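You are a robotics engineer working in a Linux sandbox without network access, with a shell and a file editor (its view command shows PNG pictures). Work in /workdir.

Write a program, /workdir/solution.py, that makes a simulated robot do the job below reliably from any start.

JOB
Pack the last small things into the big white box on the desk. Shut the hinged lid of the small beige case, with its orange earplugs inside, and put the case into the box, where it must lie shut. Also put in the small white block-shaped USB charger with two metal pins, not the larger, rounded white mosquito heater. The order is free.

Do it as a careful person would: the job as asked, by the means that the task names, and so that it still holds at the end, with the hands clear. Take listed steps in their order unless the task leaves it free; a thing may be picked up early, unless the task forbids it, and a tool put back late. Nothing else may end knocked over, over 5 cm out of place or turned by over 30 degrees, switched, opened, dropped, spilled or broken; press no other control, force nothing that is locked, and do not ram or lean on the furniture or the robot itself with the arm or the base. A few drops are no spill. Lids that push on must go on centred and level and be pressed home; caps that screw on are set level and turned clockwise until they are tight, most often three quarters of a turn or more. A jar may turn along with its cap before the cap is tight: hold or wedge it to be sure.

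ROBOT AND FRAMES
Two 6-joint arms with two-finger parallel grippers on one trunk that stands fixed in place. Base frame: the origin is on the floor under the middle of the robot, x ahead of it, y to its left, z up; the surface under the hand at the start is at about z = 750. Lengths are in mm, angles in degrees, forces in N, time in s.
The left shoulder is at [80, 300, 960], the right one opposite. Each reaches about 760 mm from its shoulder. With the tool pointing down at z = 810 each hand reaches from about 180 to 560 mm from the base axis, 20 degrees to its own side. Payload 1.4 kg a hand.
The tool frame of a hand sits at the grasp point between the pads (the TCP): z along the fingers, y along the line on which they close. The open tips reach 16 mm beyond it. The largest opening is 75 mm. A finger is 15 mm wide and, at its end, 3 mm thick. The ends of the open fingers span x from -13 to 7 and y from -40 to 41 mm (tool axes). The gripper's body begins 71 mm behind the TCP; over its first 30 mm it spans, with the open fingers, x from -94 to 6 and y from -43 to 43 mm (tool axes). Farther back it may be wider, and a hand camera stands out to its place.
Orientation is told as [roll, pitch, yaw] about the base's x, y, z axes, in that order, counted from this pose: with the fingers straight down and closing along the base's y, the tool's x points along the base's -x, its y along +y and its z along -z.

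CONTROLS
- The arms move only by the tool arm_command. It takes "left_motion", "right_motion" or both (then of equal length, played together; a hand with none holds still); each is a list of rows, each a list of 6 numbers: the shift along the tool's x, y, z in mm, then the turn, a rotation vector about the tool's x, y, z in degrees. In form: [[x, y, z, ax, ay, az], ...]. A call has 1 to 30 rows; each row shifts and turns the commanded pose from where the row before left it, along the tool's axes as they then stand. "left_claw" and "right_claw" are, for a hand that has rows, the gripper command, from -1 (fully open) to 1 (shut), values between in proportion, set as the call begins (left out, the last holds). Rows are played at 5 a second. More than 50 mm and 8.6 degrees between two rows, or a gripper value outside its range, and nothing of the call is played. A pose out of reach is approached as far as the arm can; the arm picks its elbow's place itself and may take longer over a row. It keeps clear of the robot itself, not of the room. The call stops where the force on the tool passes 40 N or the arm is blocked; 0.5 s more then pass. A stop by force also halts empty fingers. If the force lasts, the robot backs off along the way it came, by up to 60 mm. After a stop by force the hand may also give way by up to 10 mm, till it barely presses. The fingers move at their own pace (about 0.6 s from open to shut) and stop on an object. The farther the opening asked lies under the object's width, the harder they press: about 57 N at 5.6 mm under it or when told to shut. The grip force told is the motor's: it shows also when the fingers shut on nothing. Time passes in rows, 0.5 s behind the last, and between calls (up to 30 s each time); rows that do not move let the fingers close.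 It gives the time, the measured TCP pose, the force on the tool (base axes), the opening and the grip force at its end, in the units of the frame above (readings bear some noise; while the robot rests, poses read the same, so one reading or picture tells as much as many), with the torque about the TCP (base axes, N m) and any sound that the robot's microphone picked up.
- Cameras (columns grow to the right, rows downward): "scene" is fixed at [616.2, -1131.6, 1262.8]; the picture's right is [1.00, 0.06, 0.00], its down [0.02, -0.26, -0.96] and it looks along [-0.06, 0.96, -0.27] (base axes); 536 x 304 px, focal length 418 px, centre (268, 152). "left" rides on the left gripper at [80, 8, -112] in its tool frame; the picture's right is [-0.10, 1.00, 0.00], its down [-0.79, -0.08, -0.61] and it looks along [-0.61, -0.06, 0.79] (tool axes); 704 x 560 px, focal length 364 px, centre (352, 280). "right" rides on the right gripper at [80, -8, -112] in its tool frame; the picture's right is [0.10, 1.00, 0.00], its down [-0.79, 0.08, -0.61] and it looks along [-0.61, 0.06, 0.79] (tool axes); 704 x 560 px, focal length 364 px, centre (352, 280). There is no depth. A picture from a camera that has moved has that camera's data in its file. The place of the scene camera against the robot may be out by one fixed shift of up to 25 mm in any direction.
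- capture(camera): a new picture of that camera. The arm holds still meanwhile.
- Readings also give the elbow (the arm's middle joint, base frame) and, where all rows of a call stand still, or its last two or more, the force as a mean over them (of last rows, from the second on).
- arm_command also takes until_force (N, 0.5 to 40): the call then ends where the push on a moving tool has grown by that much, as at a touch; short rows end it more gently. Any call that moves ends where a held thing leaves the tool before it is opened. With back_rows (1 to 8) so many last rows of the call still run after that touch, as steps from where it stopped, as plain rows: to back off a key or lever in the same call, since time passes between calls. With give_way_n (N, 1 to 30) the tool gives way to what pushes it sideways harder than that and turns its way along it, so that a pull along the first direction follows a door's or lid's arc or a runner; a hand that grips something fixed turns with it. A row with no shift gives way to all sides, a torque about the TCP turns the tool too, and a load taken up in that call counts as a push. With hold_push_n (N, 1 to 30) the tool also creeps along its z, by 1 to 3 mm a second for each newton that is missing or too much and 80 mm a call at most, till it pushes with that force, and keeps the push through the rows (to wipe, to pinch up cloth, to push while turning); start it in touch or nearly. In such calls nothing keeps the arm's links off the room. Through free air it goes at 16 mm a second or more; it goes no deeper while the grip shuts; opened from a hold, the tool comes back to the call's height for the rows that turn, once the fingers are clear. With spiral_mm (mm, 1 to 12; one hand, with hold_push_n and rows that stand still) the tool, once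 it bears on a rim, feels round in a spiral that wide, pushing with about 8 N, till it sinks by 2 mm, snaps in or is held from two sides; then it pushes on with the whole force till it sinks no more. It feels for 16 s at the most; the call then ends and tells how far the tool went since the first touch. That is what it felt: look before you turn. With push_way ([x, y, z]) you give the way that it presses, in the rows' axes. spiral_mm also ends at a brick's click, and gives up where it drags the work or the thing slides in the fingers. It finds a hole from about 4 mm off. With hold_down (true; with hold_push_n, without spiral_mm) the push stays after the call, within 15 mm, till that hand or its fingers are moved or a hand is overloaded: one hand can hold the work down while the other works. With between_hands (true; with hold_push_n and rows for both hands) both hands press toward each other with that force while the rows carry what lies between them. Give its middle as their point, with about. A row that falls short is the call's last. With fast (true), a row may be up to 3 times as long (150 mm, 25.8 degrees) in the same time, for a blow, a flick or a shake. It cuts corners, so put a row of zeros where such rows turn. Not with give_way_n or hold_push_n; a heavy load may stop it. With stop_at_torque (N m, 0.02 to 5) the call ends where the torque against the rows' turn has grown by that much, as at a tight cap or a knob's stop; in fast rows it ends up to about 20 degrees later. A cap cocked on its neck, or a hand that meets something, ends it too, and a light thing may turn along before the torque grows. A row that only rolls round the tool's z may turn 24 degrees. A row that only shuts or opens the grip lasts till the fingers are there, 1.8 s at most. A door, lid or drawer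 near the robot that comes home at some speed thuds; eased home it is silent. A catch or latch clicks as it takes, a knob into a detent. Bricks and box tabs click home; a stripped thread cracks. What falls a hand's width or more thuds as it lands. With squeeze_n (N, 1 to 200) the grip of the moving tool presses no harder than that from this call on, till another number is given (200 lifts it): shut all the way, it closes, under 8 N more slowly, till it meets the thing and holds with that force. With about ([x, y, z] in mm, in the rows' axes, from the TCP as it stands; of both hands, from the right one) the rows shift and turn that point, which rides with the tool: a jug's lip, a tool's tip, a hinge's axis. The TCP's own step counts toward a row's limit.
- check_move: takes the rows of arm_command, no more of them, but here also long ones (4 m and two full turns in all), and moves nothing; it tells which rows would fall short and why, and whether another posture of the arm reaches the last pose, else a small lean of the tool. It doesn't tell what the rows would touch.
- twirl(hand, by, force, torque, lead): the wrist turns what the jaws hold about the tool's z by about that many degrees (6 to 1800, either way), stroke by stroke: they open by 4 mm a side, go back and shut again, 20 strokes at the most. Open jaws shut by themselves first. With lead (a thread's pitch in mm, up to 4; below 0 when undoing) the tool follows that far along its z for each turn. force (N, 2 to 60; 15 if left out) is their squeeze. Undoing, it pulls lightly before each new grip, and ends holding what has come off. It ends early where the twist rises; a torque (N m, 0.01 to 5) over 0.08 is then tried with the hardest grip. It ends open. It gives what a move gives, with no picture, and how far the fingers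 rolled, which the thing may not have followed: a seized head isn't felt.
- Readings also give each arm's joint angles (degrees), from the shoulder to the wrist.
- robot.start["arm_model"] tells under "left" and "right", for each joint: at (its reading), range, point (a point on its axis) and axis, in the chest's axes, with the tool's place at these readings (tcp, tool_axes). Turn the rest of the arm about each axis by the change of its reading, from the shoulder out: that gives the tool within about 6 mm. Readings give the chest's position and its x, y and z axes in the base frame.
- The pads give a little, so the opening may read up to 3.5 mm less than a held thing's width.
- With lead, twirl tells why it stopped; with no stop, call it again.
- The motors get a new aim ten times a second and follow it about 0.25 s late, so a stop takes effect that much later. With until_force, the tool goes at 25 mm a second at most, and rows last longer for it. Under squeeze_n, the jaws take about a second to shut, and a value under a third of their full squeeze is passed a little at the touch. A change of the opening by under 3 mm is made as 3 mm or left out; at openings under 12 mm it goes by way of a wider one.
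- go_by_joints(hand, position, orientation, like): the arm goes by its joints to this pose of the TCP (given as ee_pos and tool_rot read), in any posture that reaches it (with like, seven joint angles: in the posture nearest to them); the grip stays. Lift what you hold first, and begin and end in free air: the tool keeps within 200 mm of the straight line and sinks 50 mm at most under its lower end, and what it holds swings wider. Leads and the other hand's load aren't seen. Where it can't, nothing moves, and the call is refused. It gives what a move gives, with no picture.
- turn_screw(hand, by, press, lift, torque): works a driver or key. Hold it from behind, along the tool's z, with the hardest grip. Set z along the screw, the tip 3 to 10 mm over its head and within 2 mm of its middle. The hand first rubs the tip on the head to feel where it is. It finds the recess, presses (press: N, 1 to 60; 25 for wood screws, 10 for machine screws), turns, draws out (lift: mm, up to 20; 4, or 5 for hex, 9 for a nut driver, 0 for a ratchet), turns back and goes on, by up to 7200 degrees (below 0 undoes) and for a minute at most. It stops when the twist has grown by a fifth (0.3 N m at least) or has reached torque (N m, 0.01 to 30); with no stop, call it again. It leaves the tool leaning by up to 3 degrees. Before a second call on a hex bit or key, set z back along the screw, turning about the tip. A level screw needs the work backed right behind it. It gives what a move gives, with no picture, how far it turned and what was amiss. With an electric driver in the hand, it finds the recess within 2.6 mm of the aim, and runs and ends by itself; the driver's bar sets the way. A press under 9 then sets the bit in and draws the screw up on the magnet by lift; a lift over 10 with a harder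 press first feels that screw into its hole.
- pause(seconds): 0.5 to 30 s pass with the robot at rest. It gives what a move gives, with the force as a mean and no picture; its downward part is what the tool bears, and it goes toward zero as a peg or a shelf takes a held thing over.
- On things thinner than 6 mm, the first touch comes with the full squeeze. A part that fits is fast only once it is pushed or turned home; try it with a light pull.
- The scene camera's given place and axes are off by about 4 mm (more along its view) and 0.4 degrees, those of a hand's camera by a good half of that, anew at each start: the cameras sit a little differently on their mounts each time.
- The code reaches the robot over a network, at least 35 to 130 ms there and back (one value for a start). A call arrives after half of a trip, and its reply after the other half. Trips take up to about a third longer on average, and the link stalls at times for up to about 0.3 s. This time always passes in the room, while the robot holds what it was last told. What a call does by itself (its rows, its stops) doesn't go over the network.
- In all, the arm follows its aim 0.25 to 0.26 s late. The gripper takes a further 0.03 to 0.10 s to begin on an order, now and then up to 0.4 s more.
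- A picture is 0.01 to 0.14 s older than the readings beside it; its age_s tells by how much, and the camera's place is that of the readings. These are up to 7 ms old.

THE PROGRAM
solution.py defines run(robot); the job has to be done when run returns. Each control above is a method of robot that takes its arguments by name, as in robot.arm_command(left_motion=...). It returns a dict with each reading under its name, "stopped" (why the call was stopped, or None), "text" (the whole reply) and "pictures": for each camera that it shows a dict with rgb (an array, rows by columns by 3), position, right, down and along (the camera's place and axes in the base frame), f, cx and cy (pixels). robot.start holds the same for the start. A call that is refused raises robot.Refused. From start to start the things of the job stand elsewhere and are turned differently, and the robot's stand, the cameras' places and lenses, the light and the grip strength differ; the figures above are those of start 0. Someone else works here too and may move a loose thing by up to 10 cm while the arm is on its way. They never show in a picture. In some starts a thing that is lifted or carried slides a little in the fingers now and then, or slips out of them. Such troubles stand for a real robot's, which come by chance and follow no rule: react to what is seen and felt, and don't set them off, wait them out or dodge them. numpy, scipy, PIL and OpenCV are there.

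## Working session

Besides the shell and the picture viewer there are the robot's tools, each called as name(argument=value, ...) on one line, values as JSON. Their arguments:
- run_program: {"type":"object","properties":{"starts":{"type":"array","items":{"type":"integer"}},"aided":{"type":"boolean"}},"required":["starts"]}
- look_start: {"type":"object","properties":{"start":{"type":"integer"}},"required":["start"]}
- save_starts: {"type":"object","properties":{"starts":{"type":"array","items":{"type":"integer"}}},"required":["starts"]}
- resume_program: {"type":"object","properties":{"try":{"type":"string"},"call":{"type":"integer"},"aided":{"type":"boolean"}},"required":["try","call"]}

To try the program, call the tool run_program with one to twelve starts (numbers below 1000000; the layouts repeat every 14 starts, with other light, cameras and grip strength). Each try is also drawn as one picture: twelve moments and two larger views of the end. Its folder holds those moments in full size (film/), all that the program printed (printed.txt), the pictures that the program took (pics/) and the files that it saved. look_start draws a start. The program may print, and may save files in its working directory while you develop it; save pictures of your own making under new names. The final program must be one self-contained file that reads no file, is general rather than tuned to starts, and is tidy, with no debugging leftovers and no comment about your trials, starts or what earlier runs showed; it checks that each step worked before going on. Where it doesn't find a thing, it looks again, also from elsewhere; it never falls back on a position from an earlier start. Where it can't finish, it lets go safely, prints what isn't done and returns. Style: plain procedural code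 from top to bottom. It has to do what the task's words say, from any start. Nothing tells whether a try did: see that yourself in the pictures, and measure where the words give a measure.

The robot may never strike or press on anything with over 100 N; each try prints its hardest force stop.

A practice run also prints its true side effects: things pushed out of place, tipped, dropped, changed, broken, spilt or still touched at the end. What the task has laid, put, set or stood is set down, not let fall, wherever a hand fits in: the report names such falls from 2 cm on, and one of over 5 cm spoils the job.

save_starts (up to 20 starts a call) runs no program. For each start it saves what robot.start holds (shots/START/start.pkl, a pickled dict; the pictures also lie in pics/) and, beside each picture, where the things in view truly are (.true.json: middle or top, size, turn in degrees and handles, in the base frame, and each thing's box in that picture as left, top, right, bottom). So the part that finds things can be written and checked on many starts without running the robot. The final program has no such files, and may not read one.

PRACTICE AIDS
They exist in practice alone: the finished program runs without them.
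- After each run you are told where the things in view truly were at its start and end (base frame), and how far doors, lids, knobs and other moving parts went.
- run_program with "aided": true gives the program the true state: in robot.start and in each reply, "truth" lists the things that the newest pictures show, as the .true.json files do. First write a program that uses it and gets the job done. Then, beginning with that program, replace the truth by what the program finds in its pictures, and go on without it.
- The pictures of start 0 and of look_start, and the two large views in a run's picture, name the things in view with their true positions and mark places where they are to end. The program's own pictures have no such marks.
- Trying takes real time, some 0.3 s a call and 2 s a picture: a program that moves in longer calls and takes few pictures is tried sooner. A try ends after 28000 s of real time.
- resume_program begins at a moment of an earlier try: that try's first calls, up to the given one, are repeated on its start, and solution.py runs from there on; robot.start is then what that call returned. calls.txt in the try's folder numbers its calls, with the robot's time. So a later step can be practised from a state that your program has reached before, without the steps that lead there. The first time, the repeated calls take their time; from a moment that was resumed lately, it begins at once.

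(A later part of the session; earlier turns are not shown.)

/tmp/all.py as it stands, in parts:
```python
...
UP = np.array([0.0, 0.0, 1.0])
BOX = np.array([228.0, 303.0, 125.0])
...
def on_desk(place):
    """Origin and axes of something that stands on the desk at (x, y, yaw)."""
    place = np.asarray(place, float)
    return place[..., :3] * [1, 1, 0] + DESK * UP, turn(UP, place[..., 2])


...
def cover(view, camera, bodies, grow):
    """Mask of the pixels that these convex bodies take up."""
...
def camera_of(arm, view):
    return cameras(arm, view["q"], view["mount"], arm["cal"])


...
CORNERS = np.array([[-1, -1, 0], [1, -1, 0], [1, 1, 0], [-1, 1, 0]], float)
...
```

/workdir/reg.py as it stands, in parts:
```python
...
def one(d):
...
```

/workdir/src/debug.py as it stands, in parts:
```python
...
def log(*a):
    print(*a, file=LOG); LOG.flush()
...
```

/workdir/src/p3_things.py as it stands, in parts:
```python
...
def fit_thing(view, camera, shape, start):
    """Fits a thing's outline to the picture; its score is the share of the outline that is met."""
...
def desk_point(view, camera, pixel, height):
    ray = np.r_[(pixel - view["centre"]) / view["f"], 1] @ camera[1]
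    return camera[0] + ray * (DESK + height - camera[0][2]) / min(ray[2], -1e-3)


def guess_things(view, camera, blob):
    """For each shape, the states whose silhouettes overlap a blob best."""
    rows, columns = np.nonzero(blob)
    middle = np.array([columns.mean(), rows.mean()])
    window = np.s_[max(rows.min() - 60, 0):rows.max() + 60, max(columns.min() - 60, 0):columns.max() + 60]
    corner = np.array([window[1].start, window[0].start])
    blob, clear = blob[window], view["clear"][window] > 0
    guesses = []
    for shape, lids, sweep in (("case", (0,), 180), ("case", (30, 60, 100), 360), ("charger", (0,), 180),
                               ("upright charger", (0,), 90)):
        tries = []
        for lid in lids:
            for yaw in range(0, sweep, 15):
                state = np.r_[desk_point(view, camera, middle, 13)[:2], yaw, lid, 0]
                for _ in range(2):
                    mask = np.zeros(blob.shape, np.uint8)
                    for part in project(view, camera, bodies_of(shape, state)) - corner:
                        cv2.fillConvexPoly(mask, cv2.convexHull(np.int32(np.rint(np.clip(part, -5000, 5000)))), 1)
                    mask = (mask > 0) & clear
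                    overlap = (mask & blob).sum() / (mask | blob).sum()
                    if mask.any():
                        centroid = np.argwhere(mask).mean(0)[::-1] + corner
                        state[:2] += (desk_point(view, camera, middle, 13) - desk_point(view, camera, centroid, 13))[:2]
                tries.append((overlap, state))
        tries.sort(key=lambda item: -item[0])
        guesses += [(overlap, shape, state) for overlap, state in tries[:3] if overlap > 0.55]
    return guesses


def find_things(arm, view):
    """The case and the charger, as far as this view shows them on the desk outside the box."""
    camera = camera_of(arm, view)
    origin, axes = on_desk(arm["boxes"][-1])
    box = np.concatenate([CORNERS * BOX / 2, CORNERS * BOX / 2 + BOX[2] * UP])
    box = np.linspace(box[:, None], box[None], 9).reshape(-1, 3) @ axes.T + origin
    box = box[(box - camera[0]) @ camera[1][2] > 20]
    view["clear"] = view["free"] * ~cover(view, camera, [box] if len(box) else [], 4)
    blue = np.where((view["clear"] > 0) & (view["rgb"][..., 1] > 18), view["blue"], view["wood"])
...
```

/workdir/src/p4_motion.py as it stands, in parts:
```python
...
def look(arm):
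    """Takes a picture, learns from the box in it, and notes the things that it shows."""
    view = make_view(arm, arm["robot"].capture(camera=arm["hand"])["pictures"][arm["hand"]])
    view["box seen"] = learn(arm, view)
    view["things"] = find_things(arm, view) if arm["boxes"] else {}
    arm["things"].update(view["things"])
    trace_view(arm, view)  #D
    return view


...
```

```bash
cd /workdir && mkdir -p old/src_v4 && cp src/*.py old/src_v4/ && python3 - <<'E'
def sub(f,a,b):
    s=open(f).read(); assert s.count(a)==1,(f,a,s.count(a)); open(f,'w').write(s.replace(a,b))
f='src/p3_things.py'
s=open(f).read()
a=s.index('def find_things(')
s=s[:a]+'''def pale_patches(view, camera):
    """Masks of sharp-edged patches about as large as a thing. Glare pales the wood, so several levels are tried."""
    window = np.ones((7, 7), np.uint8)
    sharp = (cv2.morphologyEx(view["blue"], cv2.MORPH_GRADIENT, window) > 0.17) & (cv2.erode(view["clear"], window) > 0)
    blue = np.where((view["clear"] > 0) & (view["rgb"][..., 1] > 18), view["blue"], view["wood"])
    blue = cv2.GaussianBlur(np.float32(blue), (0, 0), 1)
    patches = []
    for level in view["wood"] + np.arange(0.24, 0.8, 0.07):
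        pale = cv2.morphologyEx(np.uint8(blue > level), cv2.MORPH_OPEN, window[:3, :3])
        pale = cv2.morphologyEx(pale, cv2.MORPH_CLOSE, cv2.getStructuringElement(cv2.MORPH_ELLIPSE, (9, 9)))
        for contour in cv2.findContours(pale, cv2.RETR_LIST, cv2.CHAIN_APPROX_NONE)[0]:
            point = desk_point(view, camera, contour[:, 0].mean(0), 13)
            area = -cv2.contourArea(contour, True) * ((point - camera[0]) @ camera[1][2] / view["f"]) ** 2
            if (200 < point[0] < 800 and abs(point[1]) < 550 and 450 < area < 7000
                    and sharp[contour[:, 0, 1], contour[:, 0, 0]].mean() > 0.6):
                patch = cv2.drawContours(np.zeros_like(pale), [contour], 0, 1, -1) > 0
                if all((patch & other).sum() < 0.75 * other.sum() for other in patches):
                    patches.append(patch)
    return patches


def overlap(one, other):
    return np.linalg.norm(one["state"][:2] - other["state"][:2]) < 32


def find_things(arm, view):
    """The case and the charger, as far as this view shows them on the desk outside the box."""
    camera = camera_of(arm, view)
    origin, axes = on_desk(arm["boxes"][-1])
    box = np.concatenate([CORNERS * BOX / 2, CORNERS * BOX / 2 + BOX[2] * UP])
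    box = np.linspace(box[:, None], box[None], 9).reshape(-1, 3) @ axes.T + origin
    box = box[(box - camera[0]) @ camera[1][2] > 20]
    view["clear"] = view["free"] * ~cover(view, camera, [box] if len(box) else [], 4)
    fits, explained = [], np.zeros(view["clear"].shape, bool)
    for patch in pale_patches(view, camera):
        if explained[patch].mean() < 0.5:
            tries = [dict(fit_thing(view, camera, shape, state), match=match)
                     for match, shape, state in guess_things(view, camera, patch)]
            log("  blob", np.round(desk_point(view, camera, np.argwhere(patch).mean(0)[::-1], 13)[:2]), [(f["shape"][:4], round(float(f["match"]), 2), round(float(f["score"]), 2)) for f in sorted(tries, key=lambda f: -f["score"])[:4]])  #D
            explained |= patch & any(fit["score"] > 0.75 for fit in tries)
            fits += [fit for fit in tries if fit["score"] > 0.6]
    found = {}
    for fit in sorted(fits, key=lambda fit: -fit["score"] - 0.5 * fit["match"]):
        if not any(overlap(fit, other) for other in found.values()):
            found.setdefault(fit["shape"].split()[-1], fit)
    return found


'''
s=s.replace('''                    overlap = (mask & blob).sum() / (mask | blob).sum()''','''                    match = (mask & blob).sum() / (mask | blob).sum()''').replace("tries.append((overlap, state))","tries.append((match, state))").replace("[(overlap, shape, state) for overlap, state in tries[:3] if overlap > 0.55]","[(match, shape, state) for match, state in tries[:3] if match > 0.55]")
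open(f,'w').write(s)
sub('src/p4_motion.py','''    arm["things"].update(view["things"])
''','''    arm["things"] = {name: thing for name, thing in arm["things"].items()
                     if not any(overlap(thing, seen) for seen in view["things"].values())} | view["things"]
''')
E
python3 -c "
import cv2,numpy as np,sys
a=np.zeros((20,20),np.uint8);a[3:17,3:17]=1;a[8:12,8:12]=0
print([cv2.contourArea(c,True) for c in cv2.findContours(a,cv2.RETR_LIST,cv2.CHAIN_APPROX_NONE)[0]],sys.version)"
time OMP_NUM_THREADS=1 OPENBLAS_NUM_THREADS=1 python3 reg.py b
```

```text
[23.0, -169.0] 3.13.15 (main, Aug  5 2026, 12:25:43) [GCC 15.3.0]
case visible 436 found 412 false 26 score [64. 74. 92.] err 3.15
  missed 021_11:027 021_11:101 021_2:026 021_25:027 021_27:025 021_27:105 025_1:041 025_10:022 025_10:078 025_11:042 025_11:110 025_8:105 026_1:098 026_1:120 026_10:119 026_11:041 026_11:082 027_0:054 027_11:056 027_27:054 029_4:054 029_4:072 030_4:073 030_9:057
  false 021_11:007[ 601. -406.] 021_2:005[506.  50.] 021_23:005[529.  45.] 021_24:005[517.  54.] 021_25:007[ 597. -404.] 021_25:089[539.  62.] 021_25:091[ 595. -404.] 025_1:005[528.  47.] 025_10:007[ 569. -411.] 025_11:007[ 601. -402.] 025_11:063[520. -44.] 025_9:00[523.  49.] 026_10:007[ 567. -409.] 026_10:059[ 570. -409.] 026_11:007[ 602. -406.] 026_11:052[ 601. -406.] 026_11:202[ 599. -403.] 027_11:007[ 600. -406.] 027_2:005[502.  49.] 027_24:005[517.  54.] 027_25:007[ 595. -404.] 027_27:007[ 590. -415.] 029_1:005[527.  46.] 030_8:007[ 583. -411.] 030_9:007[ 577. -422.] 030_9:146[ 645. -301.]
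charger visible 417 found 375 false 1 score [67. 77. 92.] err 8.81
  missed 021_23:005 025_1:041 025_11:110 025_4:040 025_6:040 026_1:00 026_1:042 026_1:175 026_11:041 026_6:040 026_9:041 027_0:039 027_0:054 027_24:041 027_27:054 029_1:005 029_1:02 029_1:04 029_4:054 029_4:072 029_9:005 030_4:154 030_8:151 030_9:146 030_9:155 030_9:157 030_9:164 030_9:169 030_9:17 030_9:18 030_9:19 030_9:19 030_9:19 030_9:19 030_9:19 030_9:20 030_9:21 030_9:22 030_9:22 030_9:22 030_9:22 030_9:23
  false 026_1:047[577. 142.]
real	3m12.437s
user	6m5.520s
sys	0m1.333s
```

```bash
cd /workdir && ls && wc -l src/*.py && cat build.py && cat src/p1_geometry.py
```

```text
base.py
build.py
data.py
dev.py
exp.py
fit0.png
fit11.png
fit13.png
fit2.png
fit3.png
fit4.png
fit5.png
fit7.png
fit9.png
fits.pkl
lg.sh
m.png
m_scene.png
mont.py
old
opt1.py
pics
pk.py
pl.sh
poses.py
reg.py
runs
shots
sm.py
solution.py
src
start0
summ.py
t1.py
t10.py
t11.py
t12.py
t13.py
t14.py
t15.py
t16.py
t17.py
t18.py
t19.py
t2.py
t20.py
t21.py
t22.py
t23.py
t24.py
t25.py
t26.py
t27.py
t28.py
t29.py
t3.py
t30.py
t31.py
t32.py
t33.py
t34.py
t35.py
t36.py
t4.py
t5.py
t6.py
t7.py
t8.py
t9.py
things.pkl
vis.py
vis2.py
x1.py
x2.py
x3.py
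x4.py
x5.py
x6.py
   34 src/debug.py
  158 src/p1_geometry.py
  240 src/p2_box.py
  178 src/p3_things.py
  280 src/p4_motion.py
  394 src/p5_task.py
 1284 total
import sys,re
from dev import source
s=source()
if len(sys.argv)>1 and sys.argv[1]=='final':
    s=''.join(l for l in s.splitlines(True) if not l.rstrip().endswith('#D'))
else:
    s+=open('/workdir/src/debug.py').read()
    for f in sys.argv[1:]: s+=open(f).read()
open('/workdir/solution.py','w').write(s)
compile(s,'solution.py','exec')
"""Shut the earplug case and pack it and the USB charger into the white box.

The arm's readings are off by some degrees, so the box, whose size is known, serves as a
calibration target: every picture that shows its edges refines a model of where the hand
really is. Things are found by fitting their outlines, and moves are checked against a
sphere model of the hand before they are made. Lengths are in mm, angles in degrees.
"""
import cv2
import numpy as np
from scipy.optimize import least_squares, minimize
from scipy.spatial.transform import Rotation

DESK = 750.0
UP = np.array([0.0, 0.0, 1.0])
BOX = np.array([228.0, 303.0, 125.0])
WALL = 3.0
CONTENTS = 20.0  # about how high the things in the box lie
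HIGHEST_RELEASE = DESK + CONTENTS + 35
TRAY = (41.5, 53.5, 15.0)
LID = (41.5, 53.5, 5.5)
HINGE = np.array([21.0, 0.0, 15.0])
BLOCK = (36.0, 28.0, 26.0)
PIN_LENGTH = 16.0
SHUT = 7.0  # the lid's angle up to which it looks shut
LANES = {"case": 108.0, "charger": 42.0}  # how far from the box's side wall each is set down

JOINTS = [0, 1, 3, 4, 5, 6]
# Expected size of each calibration term: the joints' offsets, gains and bends, the
# camera's shift and turn on its mount, and the height and tilt of the stand.
CAL_SPREAD = np.r_[0.01, 3, 3, 4, 3, 4, 0.4, 1, 1, 1, 0.5, 0.3, 0.1, 0.5, 0.5, 0.4, 0.2, 0.1,
                   1.3, 1.3, 1.3, 0.2, 0.2, 0.2, 10, 1.2, 1.2]


# ---------------------------------------------------------------- geometry and kinematics

def turn(axis, degrees):
    """Rotation matrices about one unit axis."""
    a = np.radians(np.asarray(degrees, float))[..., None, None]
    x, y, z = axis
    k = np.array([[0, -z, y], [z, 0, -x], [-y, x, 0]])
    return np.eye(3) + np.sin(a) * k + (1 - np.cos(a)) * (k @ k)


def rotation(vector):
    return Rotation.from_rotvec(np.radians(vector)).as_matrix()


def rotation_vector(matrix):
    return np.degrees(Rotation.from_matrix(matrix).as_rotvec())


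def flip(matrix):
    return np.swapaxes(matrix, -1, -2)


def apply(matrix, vector):
    return (matrix @ np.asarray(vector)[..., None])[..., 0]


def wrap(angle, period=360.0):
    return (angle + period / 2) % period - period / 2


def tool_axes(heading, lean, roll=0.0):
    """Tool axes with the fingers leaning from straight down toward the heading."""
    return turn(UP, heading) @ turn((0, 1, 0), -np.asarray(lean)) @ turn((1, 0, 0), roll) @ np.diag([-1.0, 1, -1])


def on_desk(place):
    """Origin and axes of something that stands on the desk at (x, y, yaw)."""
    place = np.asarray(place, float)
    return place[..., :3] * [1, 1, 0] + DESK * UP, turn(UP, place[..., 2])


def new_arm(robot, hand):
    model = robot.start["arm_model"][hand]
    side = 1 if hand == "left" else -1
    chest = np.array(robot.start["chest position"])
    axes = np.array(model["axis"])[JOINTS]
    arm = {"robot": robot, "hand": hand, "side": side, "reply": robot.start,
           "at": np.array(model["at"])[JOINTS], "range": np.array(model["range"], float)[JOINTS],
           "points": np.array(model["point"])[JOINTS] + chest,
           "axes": axes / np.linalg.norm(axes, axis=1)[:, None],
           "tcp": np.array(model["tcp"]) + chest,
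           "tool": Rotation.from_matrix(np.array(model["tool_axes"]).T).as_matrix(),
           "middle": np.array([-20.0 * side, 45, 60, 45, 90, 0]),
           "cal": np.zeros(len(CAL_SPREAD)), "views": [], "boxes": [], "things": {}, "load": None,
           "cost": 0.0, "wood": -0.4, "clicked": False}
    arm["range"] += [2, -2]
    arm["range"][2, 0] = 28  # the elbow is never stretched straight
    arm["home"] = arm["goal"] = arm["aim"] = joints(arm)
    arm["slack"] = arm["offset"] = np.zeros(6)
    return arm


def joints(arm):
    return np.array(arm["reply"][arm["hand"] + "_joint angles"])[JOINTS]


def grip_width(arm):
    return arm["reply"][arm["hand"] + "_grip_width"]


def chain(arm, q):
    """The tool's pose as the robot reads it at joint angles q, and each joint's point and axis."""
    R = np.broadcast_to(np.eye(3), q.shape[:-1] + (3, 3))
    t = np.zeros(q.shape[:-1] + (3,))
    points, axes = [], []
    for i, (point, axis) in enumerate(zip(arm["points"], arm["axes"])):
        points.append(R @ point + t)
        axes.append(R @ axis)
        R = R @ turn(axis, q[..., i] - arm["at"][i])
        t = points[-1] - R @ point
    return R @ arm["tcp"] + t, R @ arm["tool"], np.stack(points, -2), np.stack(axes, -2)


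def true_chain(arm, q, cal):
    """The same as chain, but where the arm really is according to a calibration."""
    u = (q - arm["middle"]) / 45
    p, R, points, axes = chain(arm, q + cal[:6] + cal[6:12] * u + cal[12:18] * u * u)
    tilt = rotation([cal[25], cal[26], 0])
    pivot = np.array([500, 0, DESK])
    shift = pivot - tilt @ pivot + cal[24] * UP
    return p @ tilt.T + shift, tilt @ R, points @ tilt.T + shift, axes @ tilt.T


def hand_pose(arm):
    return true_chain(arm, joints(arm), arm["cal"])[:2]


def joint_step(arm, q, p, R, damping, spare_elbow=False):
    """How far the tool at q is from the poses (p, R), and the change of the joints that leads there.

    A nearly straight elbow can be spared, since moving it sets the whole arm swaying.
    """
    p_now, R_now, points, axes = true_chain(arm, q, arm["cal"])
    twist = rotation_vector((R @ flip(R_now)).reshape(-1, 3, 3)).reshape(p_now.shape)
    error = np.concatenate([p - p_now, 120 * np.radians(twist)], -1)
    J = np.concatenate([np.cross(axes, p_now[..., None, :] - points), 120 * axes], -1)
    if spare_elbow:
        J[2] *= np.clip((q[2] - 35) / 15, 0, 1)
    step = np.linalg.solve(J @ flip(J) + damping ** 2 * np.eye(6), J @ error[..., None])[..., 0]
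    return np.abs(error).max(-1), np.degrees(step)


def solve(arm, p, R, seed=None):
    """Joint angles that really bring the tool to the poses (p, R), and whether they do."""
    q = np.zeros(np.broadcast_shapes(np.shape(p)[:-1], np.shape(R)[:-2]) + (6,))
    q += arm["middle"] if seed is None else seed
    for _ in range(40):
        miss, step = joint_step(arm, q, p, R, 2)
        if miss.max() < 0.05:
            break
        step *= np.minimum(1, 20 / (np.abs(step).max(-1, keepdims=True) + 1e-9))
        q = np.clip(q + step, *arm["range"].T)
    return q, miss < 0.5
```

```bash
cd /workdir && cat src/p2_box.py src/p3_things.py
```

```text
# ---------------------------------------------------------------- pictures

def project(view, camera, points):
    eye, axes = camera
    local = (points - eye) @ axes.T
    return local[..., :2] / np.maximum(local[..., 2:], 5) * view["f"] + view["centre"]


def sample(image, pixels):
    grid = np.clip(pixels, -9, 2000).astype(np.float32).reshape(len(pixels), -1, 2)
    return cv2.remap(image, grid, None, cv2.INTER_LINEAR, borderMode=cv2.BORDER_CONSTANT).reshape(pixels.shape[:-1])


def cover(view, camera, bodies, grow):
    """Mask of the pixels that these convex bodies take up."""
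    mask = np.zeros(view["blue"].shape, np.uint8)
    for points in bodies:
        pixels = np.clip(project(view, camera, np.array(points, float)), -5000, 5000)
        cv2.fillConvexPoly(mask, cv2.convexHull(np.int32(np.rint(pixels))), 1)
    return cv2.dilate(mask, np.ones((2 * grow + 1, 2 * grow + 1), np.uint8)) > 0


def make_view(arm, picture):
    """Colour maps of a hand camera's picture, its place on the hand, and what the hand hides."""
    p, R = chain(arm, joints(arm))[:2]
    axes = Rotation.from_matrix([picture["right"], picture["down"], picture["along"]]).as_matrix()
    rgb = cv2.GaussianBlur(picture["rgb"].astype(np.float32), (0, 0), 0.8) + 3
    view = {"q": joints(arm), "f": picture["f"], "centre": np.array([picture["cx"], picture["cy"]]) - 0.5,
            "mount": (R.T @ (picture["position"] - p), axes @ R), "rgb": rgb,
            "blue": np.log(rgb[..., 2] / rgb[..., 1]), "red": np.log(rgb[..., 0] / rgb[..., 1]),
            "light": np.log(cv2.GaussianBlur(picture["rgb"].mean(2, np.float32), (0, 0), 0.6) + 8)}
    finger = [(3, -1, 15), (3, 4, 15), (-8, -1, 15), (-8, 4, 15), (8, -1, -64), (8, 27, -64), (6, 20, -50),
              (-80, -1, -60), (-80, 27, -60)]
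    bodies = [[(x, y, z) for x in (9, -90) for y in (-45, 45) for z in (-64, -100)]]
    bodies += [[(x, s * (grip_width(arm) / 2 + y), z) for x, y, z in finger] for s in (-1, 1)]
    if arm["load"] is not None:
        bodies.append(arm["load"])
    hidden = cover(view, view["mount"], bodies, 5)
    hidden[:3] = hidden[-3:] = hidden[:, :3] = hidden[:, -3:] = True
    view["free"] = np.float32(~hidden)
    lit = ~hidden & (rgb[..., 1] > 30)
    if lit.any():
        arm["wood"] = min(arm["wood"], np.percentile(view["blue"][lit], 15))
    view["wood"] = arm["wood"]
    view["pale"] = rgb[..., 2] - np.exp(view["wood"]) * rgb[..., 1]
    return view


def cameras(arm, q, mount, cal):
    """Place and axes (rows: right, down, along) of the hand's camera at joint angles q."""
    p, R = true_chain(arm, q, cal)[:2]
    return p + apply(R, cal[18:21] + mount[0]), mount[1] @ flip(R @ rotation(cal[21:24]))


def camera_of(arm, view):
    return cameras(arm, view["q"], view["mount"], arm["cal"])


def seen_from(camera, place):
    """The camera in the frame of something that stands on the desk."""
    origin, axes = on_desk(place)
    return apply(flip(axes), camera[0] - origin), camera[1] @ axes


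# ---------------------------------------------------------------- the box and the calibration

CORNERS = np.array([[-1, -1, 0], [1, -1, 0], [1, 1, 0], [-1, 1, 0]], float)


def box_edges(eye):
    """The edges in view: the bright rim, and the steps from wood to white round the walls."""
    top = BOX[2] * UP
    foot, rim = CORNERS * BOX / 2, CORNERS * (BOX - WALL) / 2 + top
    seen = [(eye - foot[i]) @ (CORNERS[i] + CORNERS[(i + 1) % 4]) > 5 for i in range(4)]
    edges = []
    for i in range(4):
        j = (i + 1) % 4
        if eye[2] > BOX[2] + 15 or seen[i]:
            edges.append((rim[i], rim[j], True))
        if seen[i]:
            edges.append((foot[j], foot[i], False))
        if seen[i] and not seen[i - 1]:
            edges.append((foot[i], foot[i] + top, False))
        if seen[i] and not seen[j]:
            edges.append((foot[j] + top, foot[j], False))
    return edges


def trace_box(view, camera, reach):
    """Finds the box's edges within reach pixels of where the camera expects them.

    Gives rows of (point on the box, normal and offset of its line in the picture, weight),
    the summed weight of the edges found, and the most that this sum could be.
    """
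    marks, score, possible = [], 0.0, 0.0
    offsets = np.linspace(-reach, reach, 41)
    first, last = np.mgrid[:41, :41]
    for a, b, is_rim in box_edges(camera[0]):
        points = a + np.linspace(0.04, 0.96, 60)[:, None] * (b - a)
        pixels, depth = project(view, camera, points), (points - camera[0]) @ camera[1][2]
        shown = (sample(view["free"], pixels) > 0.99) & (depth > 20)
        points, pixels, depth = points[shown], pixels[shown], depth[shown]
        length = np.linalg.norm(pixels[-1] - pixels[0]) if len(pixels) >= 8 else 0
        if length < 25:
            continue
        along = (pixels[-1] - pixels[0]) / length
        normal = np.array([-along[1], along[0]])
        share = (pixels - pixels[0]) @ along / length
        grid = pixels[:, None] + offsets[:, None] * normal
        if is_rim:
            aside = (1.5 + 0.56 * WALL * view["f"] / depth)[:, None, None] * normal
            beside = np.maximum(sample(view["light"], grid + aside), sample(view["light"], grid - aside))
            response = (sample(view["light"], grid) - beside) / 0.25
        else:
            response = (sample(view["blue"], grid + 1.5 * normal) - sample(view["blue"], grid - 1.5 * normal)) / 0.5
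        response = np.sqrt(np.clip(response, 0, 1) * sample(view["free"], grid))
        line = np.rint(first[..., None] * (1 - share) + last[..., None] * share).astype(int)
        votes = response[np.arange(len(share)), line].mean(-1) - 0.02 * np.abs(first - last) * reach / length
        i, j = np.unravel_index(votes.argmax(), votes.shape)
        size = min(1, np.sqrt(len(share) / 30 * length / 120))
        possible += size
        if votes[i, j] < 0.4:
            continue
        peak = np.maximum(votes - 0.9 * votes[i, j], 0) * (np.abs(first - i) + np.abs(last - j) < 14)
        for end, index in ((0, first), (-1, last)):
            offset = (peak * offsets[index]).sum() / peak.sum()
            marks.append(np.r_[points[end], normal, pixels[end] @ normal + offset, votes[i, j] * size])
        score += votes[i, j] * size
    return np.array(marks).reshape(-1, 7), score, possible


def mark_errors(pixels, marks):
    return ((pixels * marks[:, 3:5]).sum(1) - marks[:, 5]) * marks[:, 6]


def follow_box(view, camera, box, reaches=(30, 15, 6, 3)):
    """Nudges the camera till the outline of a box near this place lies on the picture's edges."""
    eye, axes = seen_from(camera, box)
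    nudge = np.zeros(6)

    def nudged(x):
        return eye + x[:3], rotation(x[3:]) @ axes

    for reach in reaches:
        marks, score, possible = trace_box(view, nudged(nudge), reach)
        if not len(marks):
            break
        nudge = least_squares(lambda x: np.r_[2 * mark_errors(project(view, nudged(x), marks[:, :3]), marks),
                                              x / [20, 20, 20, 5, 5, 5]], nudge, loss="soft_l1", max_nfev=30).x
    miss = mark_errors(project(view, nudged(nudge), marks[:, :3]), marks)
    score -= 0.05 * np.minimum(miss ** 2, 4).sum() + 0.1 * (nudge[2] / 20) ** 2
    return {"box": np.array(box, float), "marks": marks, "score": score, "possible": possible}


def search_box(view, camera):
    """Tries the box everywhere on the desk, and traces it where its walls, foot and rim fit best."""
    def near(mask):
        distance = cv2.distanceTransform(np.uint8(~mask), cv2.DIST_L2, 3)
        return np.exp(-distance / 10) * view["free"]

    window = np.ones((7, 7), np.uint8)
    lit = (view["light"] > np.log(35)) & (view["free"] > 0)
    white = (view["blue"] > view["wood"] + 0.35) & lit
    steps = near(white & (cv2.morphologyEx(view["blue"], cv2.MORPH_GRADIENT, window) > 0.3))
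    ridges = near(white & (cv2.morphologyEx(view["light"], cv2.MORPH_TOPHAT, window) > 0.12))
    white = cv2.GaussianBlur((2 * np.float32(white) - 1) * view["free"], (0, 0), 3)
    places = np.mgrid[520:960:20, -360:361:20, -90:90:7.5].reshape(3, -1).T
    eyes, axes = seen_from(camera, places)

    def mean_at(image, points):
        local = (points - eyes[:, None]) @ flip(axes)
        return sample(image, local[..., :2] / np.maximum(local[..., 2:], 5) * view["f"] + view["centre"]).mean(1)

    merit = np.zeros(len(places))
    for a, b in zip(CORNERS, np.roll(CORNERS, -1, 0)):
        foot = np.linspace(a, b, 10) * BOX / 2
        facing = (eyes - foot[0]) @ (a + b) > 5
        merit += 0.5 * mean_at(white, foot + 60 * UP) + mean_at(ridges, foot + BOX[2] * UP)
        merit += facing * (mean_at(steps, foot) - np.maximum(mean_at(white, foot + 12 * (a + b)), -0.5) - 0.5)
    fits = []
    for _ in range(12):
        place = places[merit.argmax()]
        fits.append(follow_box(view, camera, place, (40, 30, 15, 6, 3)))
        merit[(np.abs(places[:, :2] - place[:2]).max(1) < 35) & (np.abs(wrap(places[:, 2] - place[2], 180)) < 12)] = -9
    return max(fits, key=lambda fit: fit["score"])


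def calibrate(arm, views, boxes):
    """The calibration and the box's places (one for each time it was moved) that best explain the views."""
    marks = np.concatenate([view["marks"] for view in views])
    owner = np.concatenate([[k] * len(view["marks"]) for k, view in enumerate(views)])
    q, stand = np.array([view["q"] for view in views]), [view["stand"] for view in views]
    mounts = [np.array([view["mount"][k] for view in views]) for k in (0, 1)]
    boxes, count = np.array(boxes), len(CAL_SPREAD)

    def errors(x):
        places = x[count:].reshape(-1, 3)
        eyes, axes = seen_from(cameras(arm, q, mounts, x[:count] * CAL_SPREAD), places[stand])
        local = apply(axes[owner], marks[:, :3] - eyes[owner])
        pixels = local[:, :2] / np.maximum(local[:, 2:], 5) * views[0]["f"] + views[0]["centre"]
        miss = mark_errors(pixels, marks)
        return np.r_[miss / (1 + miss ** 2 / 4) ** 0.25, x[:count], (places - boxes).ravel() / 100]

    fit = least_squares(errors, np.r_[arm["cal"] / CAL_SPREAD, boxes.ravel()], max_nfev=30, x_scale="jac")
    return fit.x[:count] * CAL_SPREAD, list(fit.x[count:].reshape(-1, 3)), fit.cost


def learn(arm, view):
    """Refines the calibration by the box's edges in a view, and notices if the box was moved."""
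    camera = camera_of(arm, view)
    fit = {"score": 0, "possible": 9}
    if arm["boxes"]:
        fit = follow_box(view, camera, arm["boxes"][-1], (30, 15, 6, 3) if len(arm["views"]) < 5 else (15, 6, 3))
    if fit["possible"] > 3 and fit["score"] < 0.7 * fit["possible"]:
        other = search_box(view, camera)
        if other["score"] > max(2.8, fit["score"] + 0.8):
            fit = other
    log("  box %.1f of %.1f" % (fit["score"], fit["possible"]))  #D
    if fit["score"] < 1.5:
        return False
    entry = {key: view[key] for key in ("q", "mount", "f", "centre")}
    entry["marks"] = fit["marks"]
    options = []
    if arm["boxes"]:
        if abs(wrap(fit["box"][2] - arm["boxes"][-1][2])) > 90:
            entry["marks"] = fit["marks"] * [-1, -1, 1, 1, 1, 1, 1]
            fit["box"][2] = wrap(fit["box"][2] + 180)
        options.append((arm["views"], arm["boxes"]))
    if fit["score"] > 2.8:
        options.append((arm["views"], arm["boxes"] + [fit["box"]]) if len(arm["views"]) > 3 else ([], [fit["box"]]))
    for views, boxes in options:
        entry["stand"] = len(boxes) - 1
        cal, boxes, cost = calibrate(arm, views + [entry], boxes)
        log("  cost %.1f -> %.1f" % (arm["cost"], cost), np.round(boxes[-1], 1), len(boxes), len(views))  #D
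        if cost < arm["cost"] + 25:
            arm.update(cal=cal, boxes=boxes, cost=cost, views=views + [entry])
            return True
    return False


# ---------------------------------------------------------------- the case and the charger

def rounded_block(size, corner, top, foot):
    """Points on the surface of a block that stands on the origin and has rounded edges."""
    points = []
    for radius, height, sense in ((top, size[2] - top, 1), (foot, foot, -1)):
        for rise in np.radians([0, 30, 60, 90]):
            out = max(corner - radius * (1 - np.cos(rise)), 0)
            for k, (sx, sy) in enumerate(((1, 1), (-1, 1), (-1, -1), (1, -1))):
                for a in np.radians([0, 30, 60, 90]) + k * np.pi / 2:
                    points.append([sx * (size[0] / 2 - corner) + out * np.cos(a),
                                   sy * (size[1] / 2 - corner) + out * np.sin(a),
                                   height + sense * radius * np.sin(rise)])
    return np.array(points)


TRAY_POINTS = rounded_block(TRAY, 7.5, 7, 8)
LID_POINTS = rounded_block(LID, 4, 1.5, 1.5) + [0.5, 0, TRAY[2] + 0.5] - HINGE
SIZES = {"case": (TRAY[0], TRAY[1], TRAY[2] + LID[2]), "charger": BLOCK,
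         "upright charger": (BLOCK[2], BLOCK[1], BLOCK[0])}
BLOCK_POINTS = {shape: rounded_block(SIZES[shape], 3, 3, 3) for shape in ("charger", "upright charger")}


def bodies_of(shape, state):
    """The convex parts of a thing at state (x, y, yaw, lid angle, height). The hinge is on the +x side."""
    origin, axes = on_desk(state[:3])
    if shape == "case":
        parts = [TRAY_POINTS, LID_POINTS @ turn((0, 1, 0), state[3]).T + HINGE]
    else:
        parts = [BLOCK_POINTS[shape]]
    return np.array(parts) @ axes.T + origin + state[4] * UP


def trace_thing(view, camera, shape, state, reach):
    """Finds the step from wood to pale along a thing's outline.

    Gives rows of (part, two model points, share between them, normal, offset), the number of
    outline samples that were in view, and the number of all of them.
    """
    pixels = project(view, camera, bodies_of(shape, state)).astype(np.float32)
    hulls = [cv2.convexHull(part, returnPoints=False)[:, 0] for part in pixels]
    offsets = np.arange(-reach, reach + 0.1, 0.5)
    marks, shown, whole = [np.zeros((0, 7))], 0, 0
    for k, hull in enumerate(hulls):
        corners = pixels[k, hull]
        sides = np.roll(corners, -1, 0) - corners
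        lengths = np.linalg.norm(sides, axis=1) + 1e-6
        ends = np.r_[0, np.cumsum(lengths)]
        run = np.linspace(0, ends[-1], 80, endpoint=False)
        side = np.searchsorted(ends, run, "right") - 1
        share = (run - ends[side]) / lengths[side]
        at = corners[side] + share[:, None] * sides[side]
        normal = np.c_[-sides[side, 1], sides[side, 0]] / lengths[side, None]
        outer = np.ones(len(run), bool)
        if len(hulls) > 1:
            other = pixels[1 - k, hulls[1 - k]]
            outer = np.array([cv2.pointPolygonTest(other, (float(u), float(v)), True) < -1 for u, v in at])
        usable = outer & (sample(view["clear"], at) > 0.99)
        whole, shown = whole + outer.sum(), shown + usable.sum()
        grid = at[:, None] + offsets[:, None] * normal[:, None]
        step = sample(view["pale"], grid + normal[:, None]) - sample(view["pale"], grid - normal[:, None])
        step = np.maximum(step, 0) * sample(view["clear"], grid)
        best = (step * (1 - 0.4 * (offsets / reach) ** 2)).argmax(1)
        weight = np.maximum(step - 0.6 * step[np.arange(len(best)), best][:, None], 0)
        weight = weight * (np.abs(offsets - offsets[best][:, None]) <= 2) + 1e-9
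        edge = at + ((weight @ offsets) / weight.sum(1))[:, None] * normal
        usable &= sample(view["blue"], edge + 2.5 * normal) - sample(view["blue"], edge - 2.5 * normal) > 0.12
        marks.append(np.c_[np.full(len(run), k), hull[side], np.roll(hull, -1)[side], share, normal,
                           (edge * normal).sum(1)][usable])
    return np.concatenate(marks), shown, whole


def outline_errors(view, camera, shape, state, marks):
    pixels = project(view, camera, bodies_of(shape, state))
    part, a, b = marks[:, :3].T.astype(int)
    share = marks[:, 3:4]
    return ((pixels[part, a] * (1 - share) + pixels[part, b] * share) * marks[:, 4:6]).sum(1) - marks[:, 6]


def fit_thing(view, camera, shape, start):
    """Fits a thing's outline to the picture; its score is the share of the outline that is met."""
    def errors(x):
        return np.r_[outline_errors(view, camera, shape, x, marks), (x - start) / [15, 15, 15, 30, 0.4],
                     x[3] - np.clip(x[3], -3, 118)]

    state = start
    scale = max(1.0, 0.5 * view["f"] / np.linalg.norm(on_desk(state[:3])[0] - camera[0]))
    for reach in (7, 4, 3, 2):
        marks, shown, whole = trace_thing(view, camera, shape, state, reach * scale)
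        if len(marks) < 20:
            return {"shape": shape, "state": state, "score": 0.0}
        state = least_squares(errors, state, loss="cauchy", f_scale=reach * scale / 2.5, max_nfev=12).x
    met = (np.abs(errors(state)[:len(marks)]) < scale).sum()
    return {"shape": shape, "state": state, "score": met / max(shown, 0.8 * whole) * (abs(state[4]) < 12)}


def desk_point(view, camera, pixel, height):
    ray = np.r_[(pixel - view["centre"]) / view["f"], 1] @ camera[1]
    return camera[0] + ray * (DESK + height - camera[0][2]) / min(ray[2], -1e-3)


def guess_things(view, camera, blob):
    """For each shape, the states whose silhouettes overlap a blob best."""
    rows, columns = np.nonzero(blob)
    middle = np.array([columns.mean(), rows.mean()])
    window = np.s_[max(rows.min() - 60, 0):rows.max() + 60, max(columns.min() - 60, 0):columns.max() + 60]
    corner = np.array([window[1].start, window[0].start])
    blob, clear = blob[window], view["clear"][window] > 0
    guesses = []
    for shape, lids, sweep in (("case", (0,), 180), ("case", (30, 60, 100), 360), ("charger", (0,), 180),
                               ("upright charger", (0,), 90)):
        tries = []
        for lid in lids:
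            for yaw in range(0, sweep, 15):
                state = np.r_[desk_point(view, camera, middle, 13)[:2], yaw, lid, 0]
                for _ in range(2):
                    mask = np.zeros(blob.shape, np.uint8)
                    for part in project(view, camera, bodies_of(shape, state)) - corner:
                        cv2.fillConvexPoly(mask, cv2.convexHull(np.int32(np.rint(np.clip(part, -5000, 5000)))), 1)
                    mask = (mask > 0) & clear
                    match = (mask & blob).sum() / (mask | blob).sum()
                    if mask.any():
                        centroid = np.argwhere(mask).mean(0)[::-1] + corner
                        state[:2] += (desk_point(view, camera, middle, 13) - desk_point(view, camera, centroid, 13))[:2]
                tries.append((match, state))
        tries.sort(key=lambda item: -item[0])
        guesses += [(match, shape, state) for match, state in tries[:3] if match > 0.55]
    return guesses


def pale_patches(view, camera):
    """Masks of sharp-edged patches about as large as a thing. Glare pales the wood, so several levels are tried."""
    window = np.ones((7, 7), np.uint8)
    sharp = (cv2.morphologyEx(view["blue"], cv2.MORPH_GRADIENT, window) > 0.17) & (cv2.erode(view["clear"], window) > 0)
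    blue = np.where((view["clear"] > 0) & (view["rgb"][..., 1] > 18), view["blue"], view["wood"])
    blue = cv2.GaussianBlur(np.float32(blue), (0, 0), 1)
    patches = []
    for level in view["wood"] + np.arange(0.24, 0.8, 0.07):
        pale = cv2.morphologyEx(np.uint8(blue > level), cv2.MORPH_OPEN, window[:3, :3])
        pale = cv2.morphologyEx(pale, cv2.MORPH_CLOSE, cv2.getStructuringElement(cv2.MORPH_ELLIPSE, (9, 9)))
        for contour in cv2.findContours(pale, cv2.RETR_LIST, cv2.CHAIN_APPROX_NONE)[0]:
            point = desk_point(view, camera, contour[:, 0].mean(0), 13)
            area = -cv2.contourArea(contour, True) * ((point - camera[0]) @ camera[1][2] / view["f"]) ** 2
            if (200 < point[0] < 800 and abs(point[1]) < 550 and 450 < area < 7000
                    and sharp[contour[:, 0, 1], contour[:, 0, 0]].mean() > 0.6):
                patch = cv2.drawContours(np.zeros_like(pale), [contour], 0, 1, -1) > 0
                if all((patch & other).sum() < 0.75 * other.sum() for other in patches):
                    patches.append(patch)
    return patches


def overlap(one, other):
    return np.linalg.norm(one["state"][:2] - other["state"][:2]) < 32


def find_things(arm, view):
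    """The case and the charger, as far as this view shows them on the desk outside the box."""
    camera = camera_of(arm, view)
    origin, axes = on_desk(arm["boxes"][-1])
    box = np.concatenate([CORNERS * BOX / 2, CORNERS * BOX / 2 + BOX[2] * UP])
    box = np.linspace(box[:, None], box[None], 9).reshape(-1, 3) @ axes.T + origin
    box = box[(box - camera[0]) @ camera[1][2] > 20]
    view["clear"] = view["free"] * ~cover(view, camera, [box] if len(box) else [], 4)
    fits, explained = [], np.zeros(view["clear"].shape, bool)
    for patch in pale_patches(view, camera):
        if explained[patch].mean() < 0.5:
            tries = [dict(fit_thing(view, camera, shape, state), match=match)
                     for match, shape, state in guess_things(view, camera, patch)]
            log("  blob", np.round(desk_point(view, camera, np.argwhere(patch).mean(0)[::-1], 13)[:2]), [(f["shape"][:4], round(float(f["match"]), 2), round(float(f["score"]), 2)) for f in sorted(tries, key=lambda f: -f["score"])[:4]])  #D
            explained |= patch & any(fit["score"] > 0.75 for fit in tries)
            fits += [fit for fit in tries if fit["score"] > 0.6]
    found = {}
    for fit in sorted(fits, key=lambda fit: -fit["score"] - 0.5 * fit["match"]):
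        if not any(overlap(fit, other) for other in found.values()):
            found.setdefault(fit["shape"].split()[-1], fit)
    return found
```

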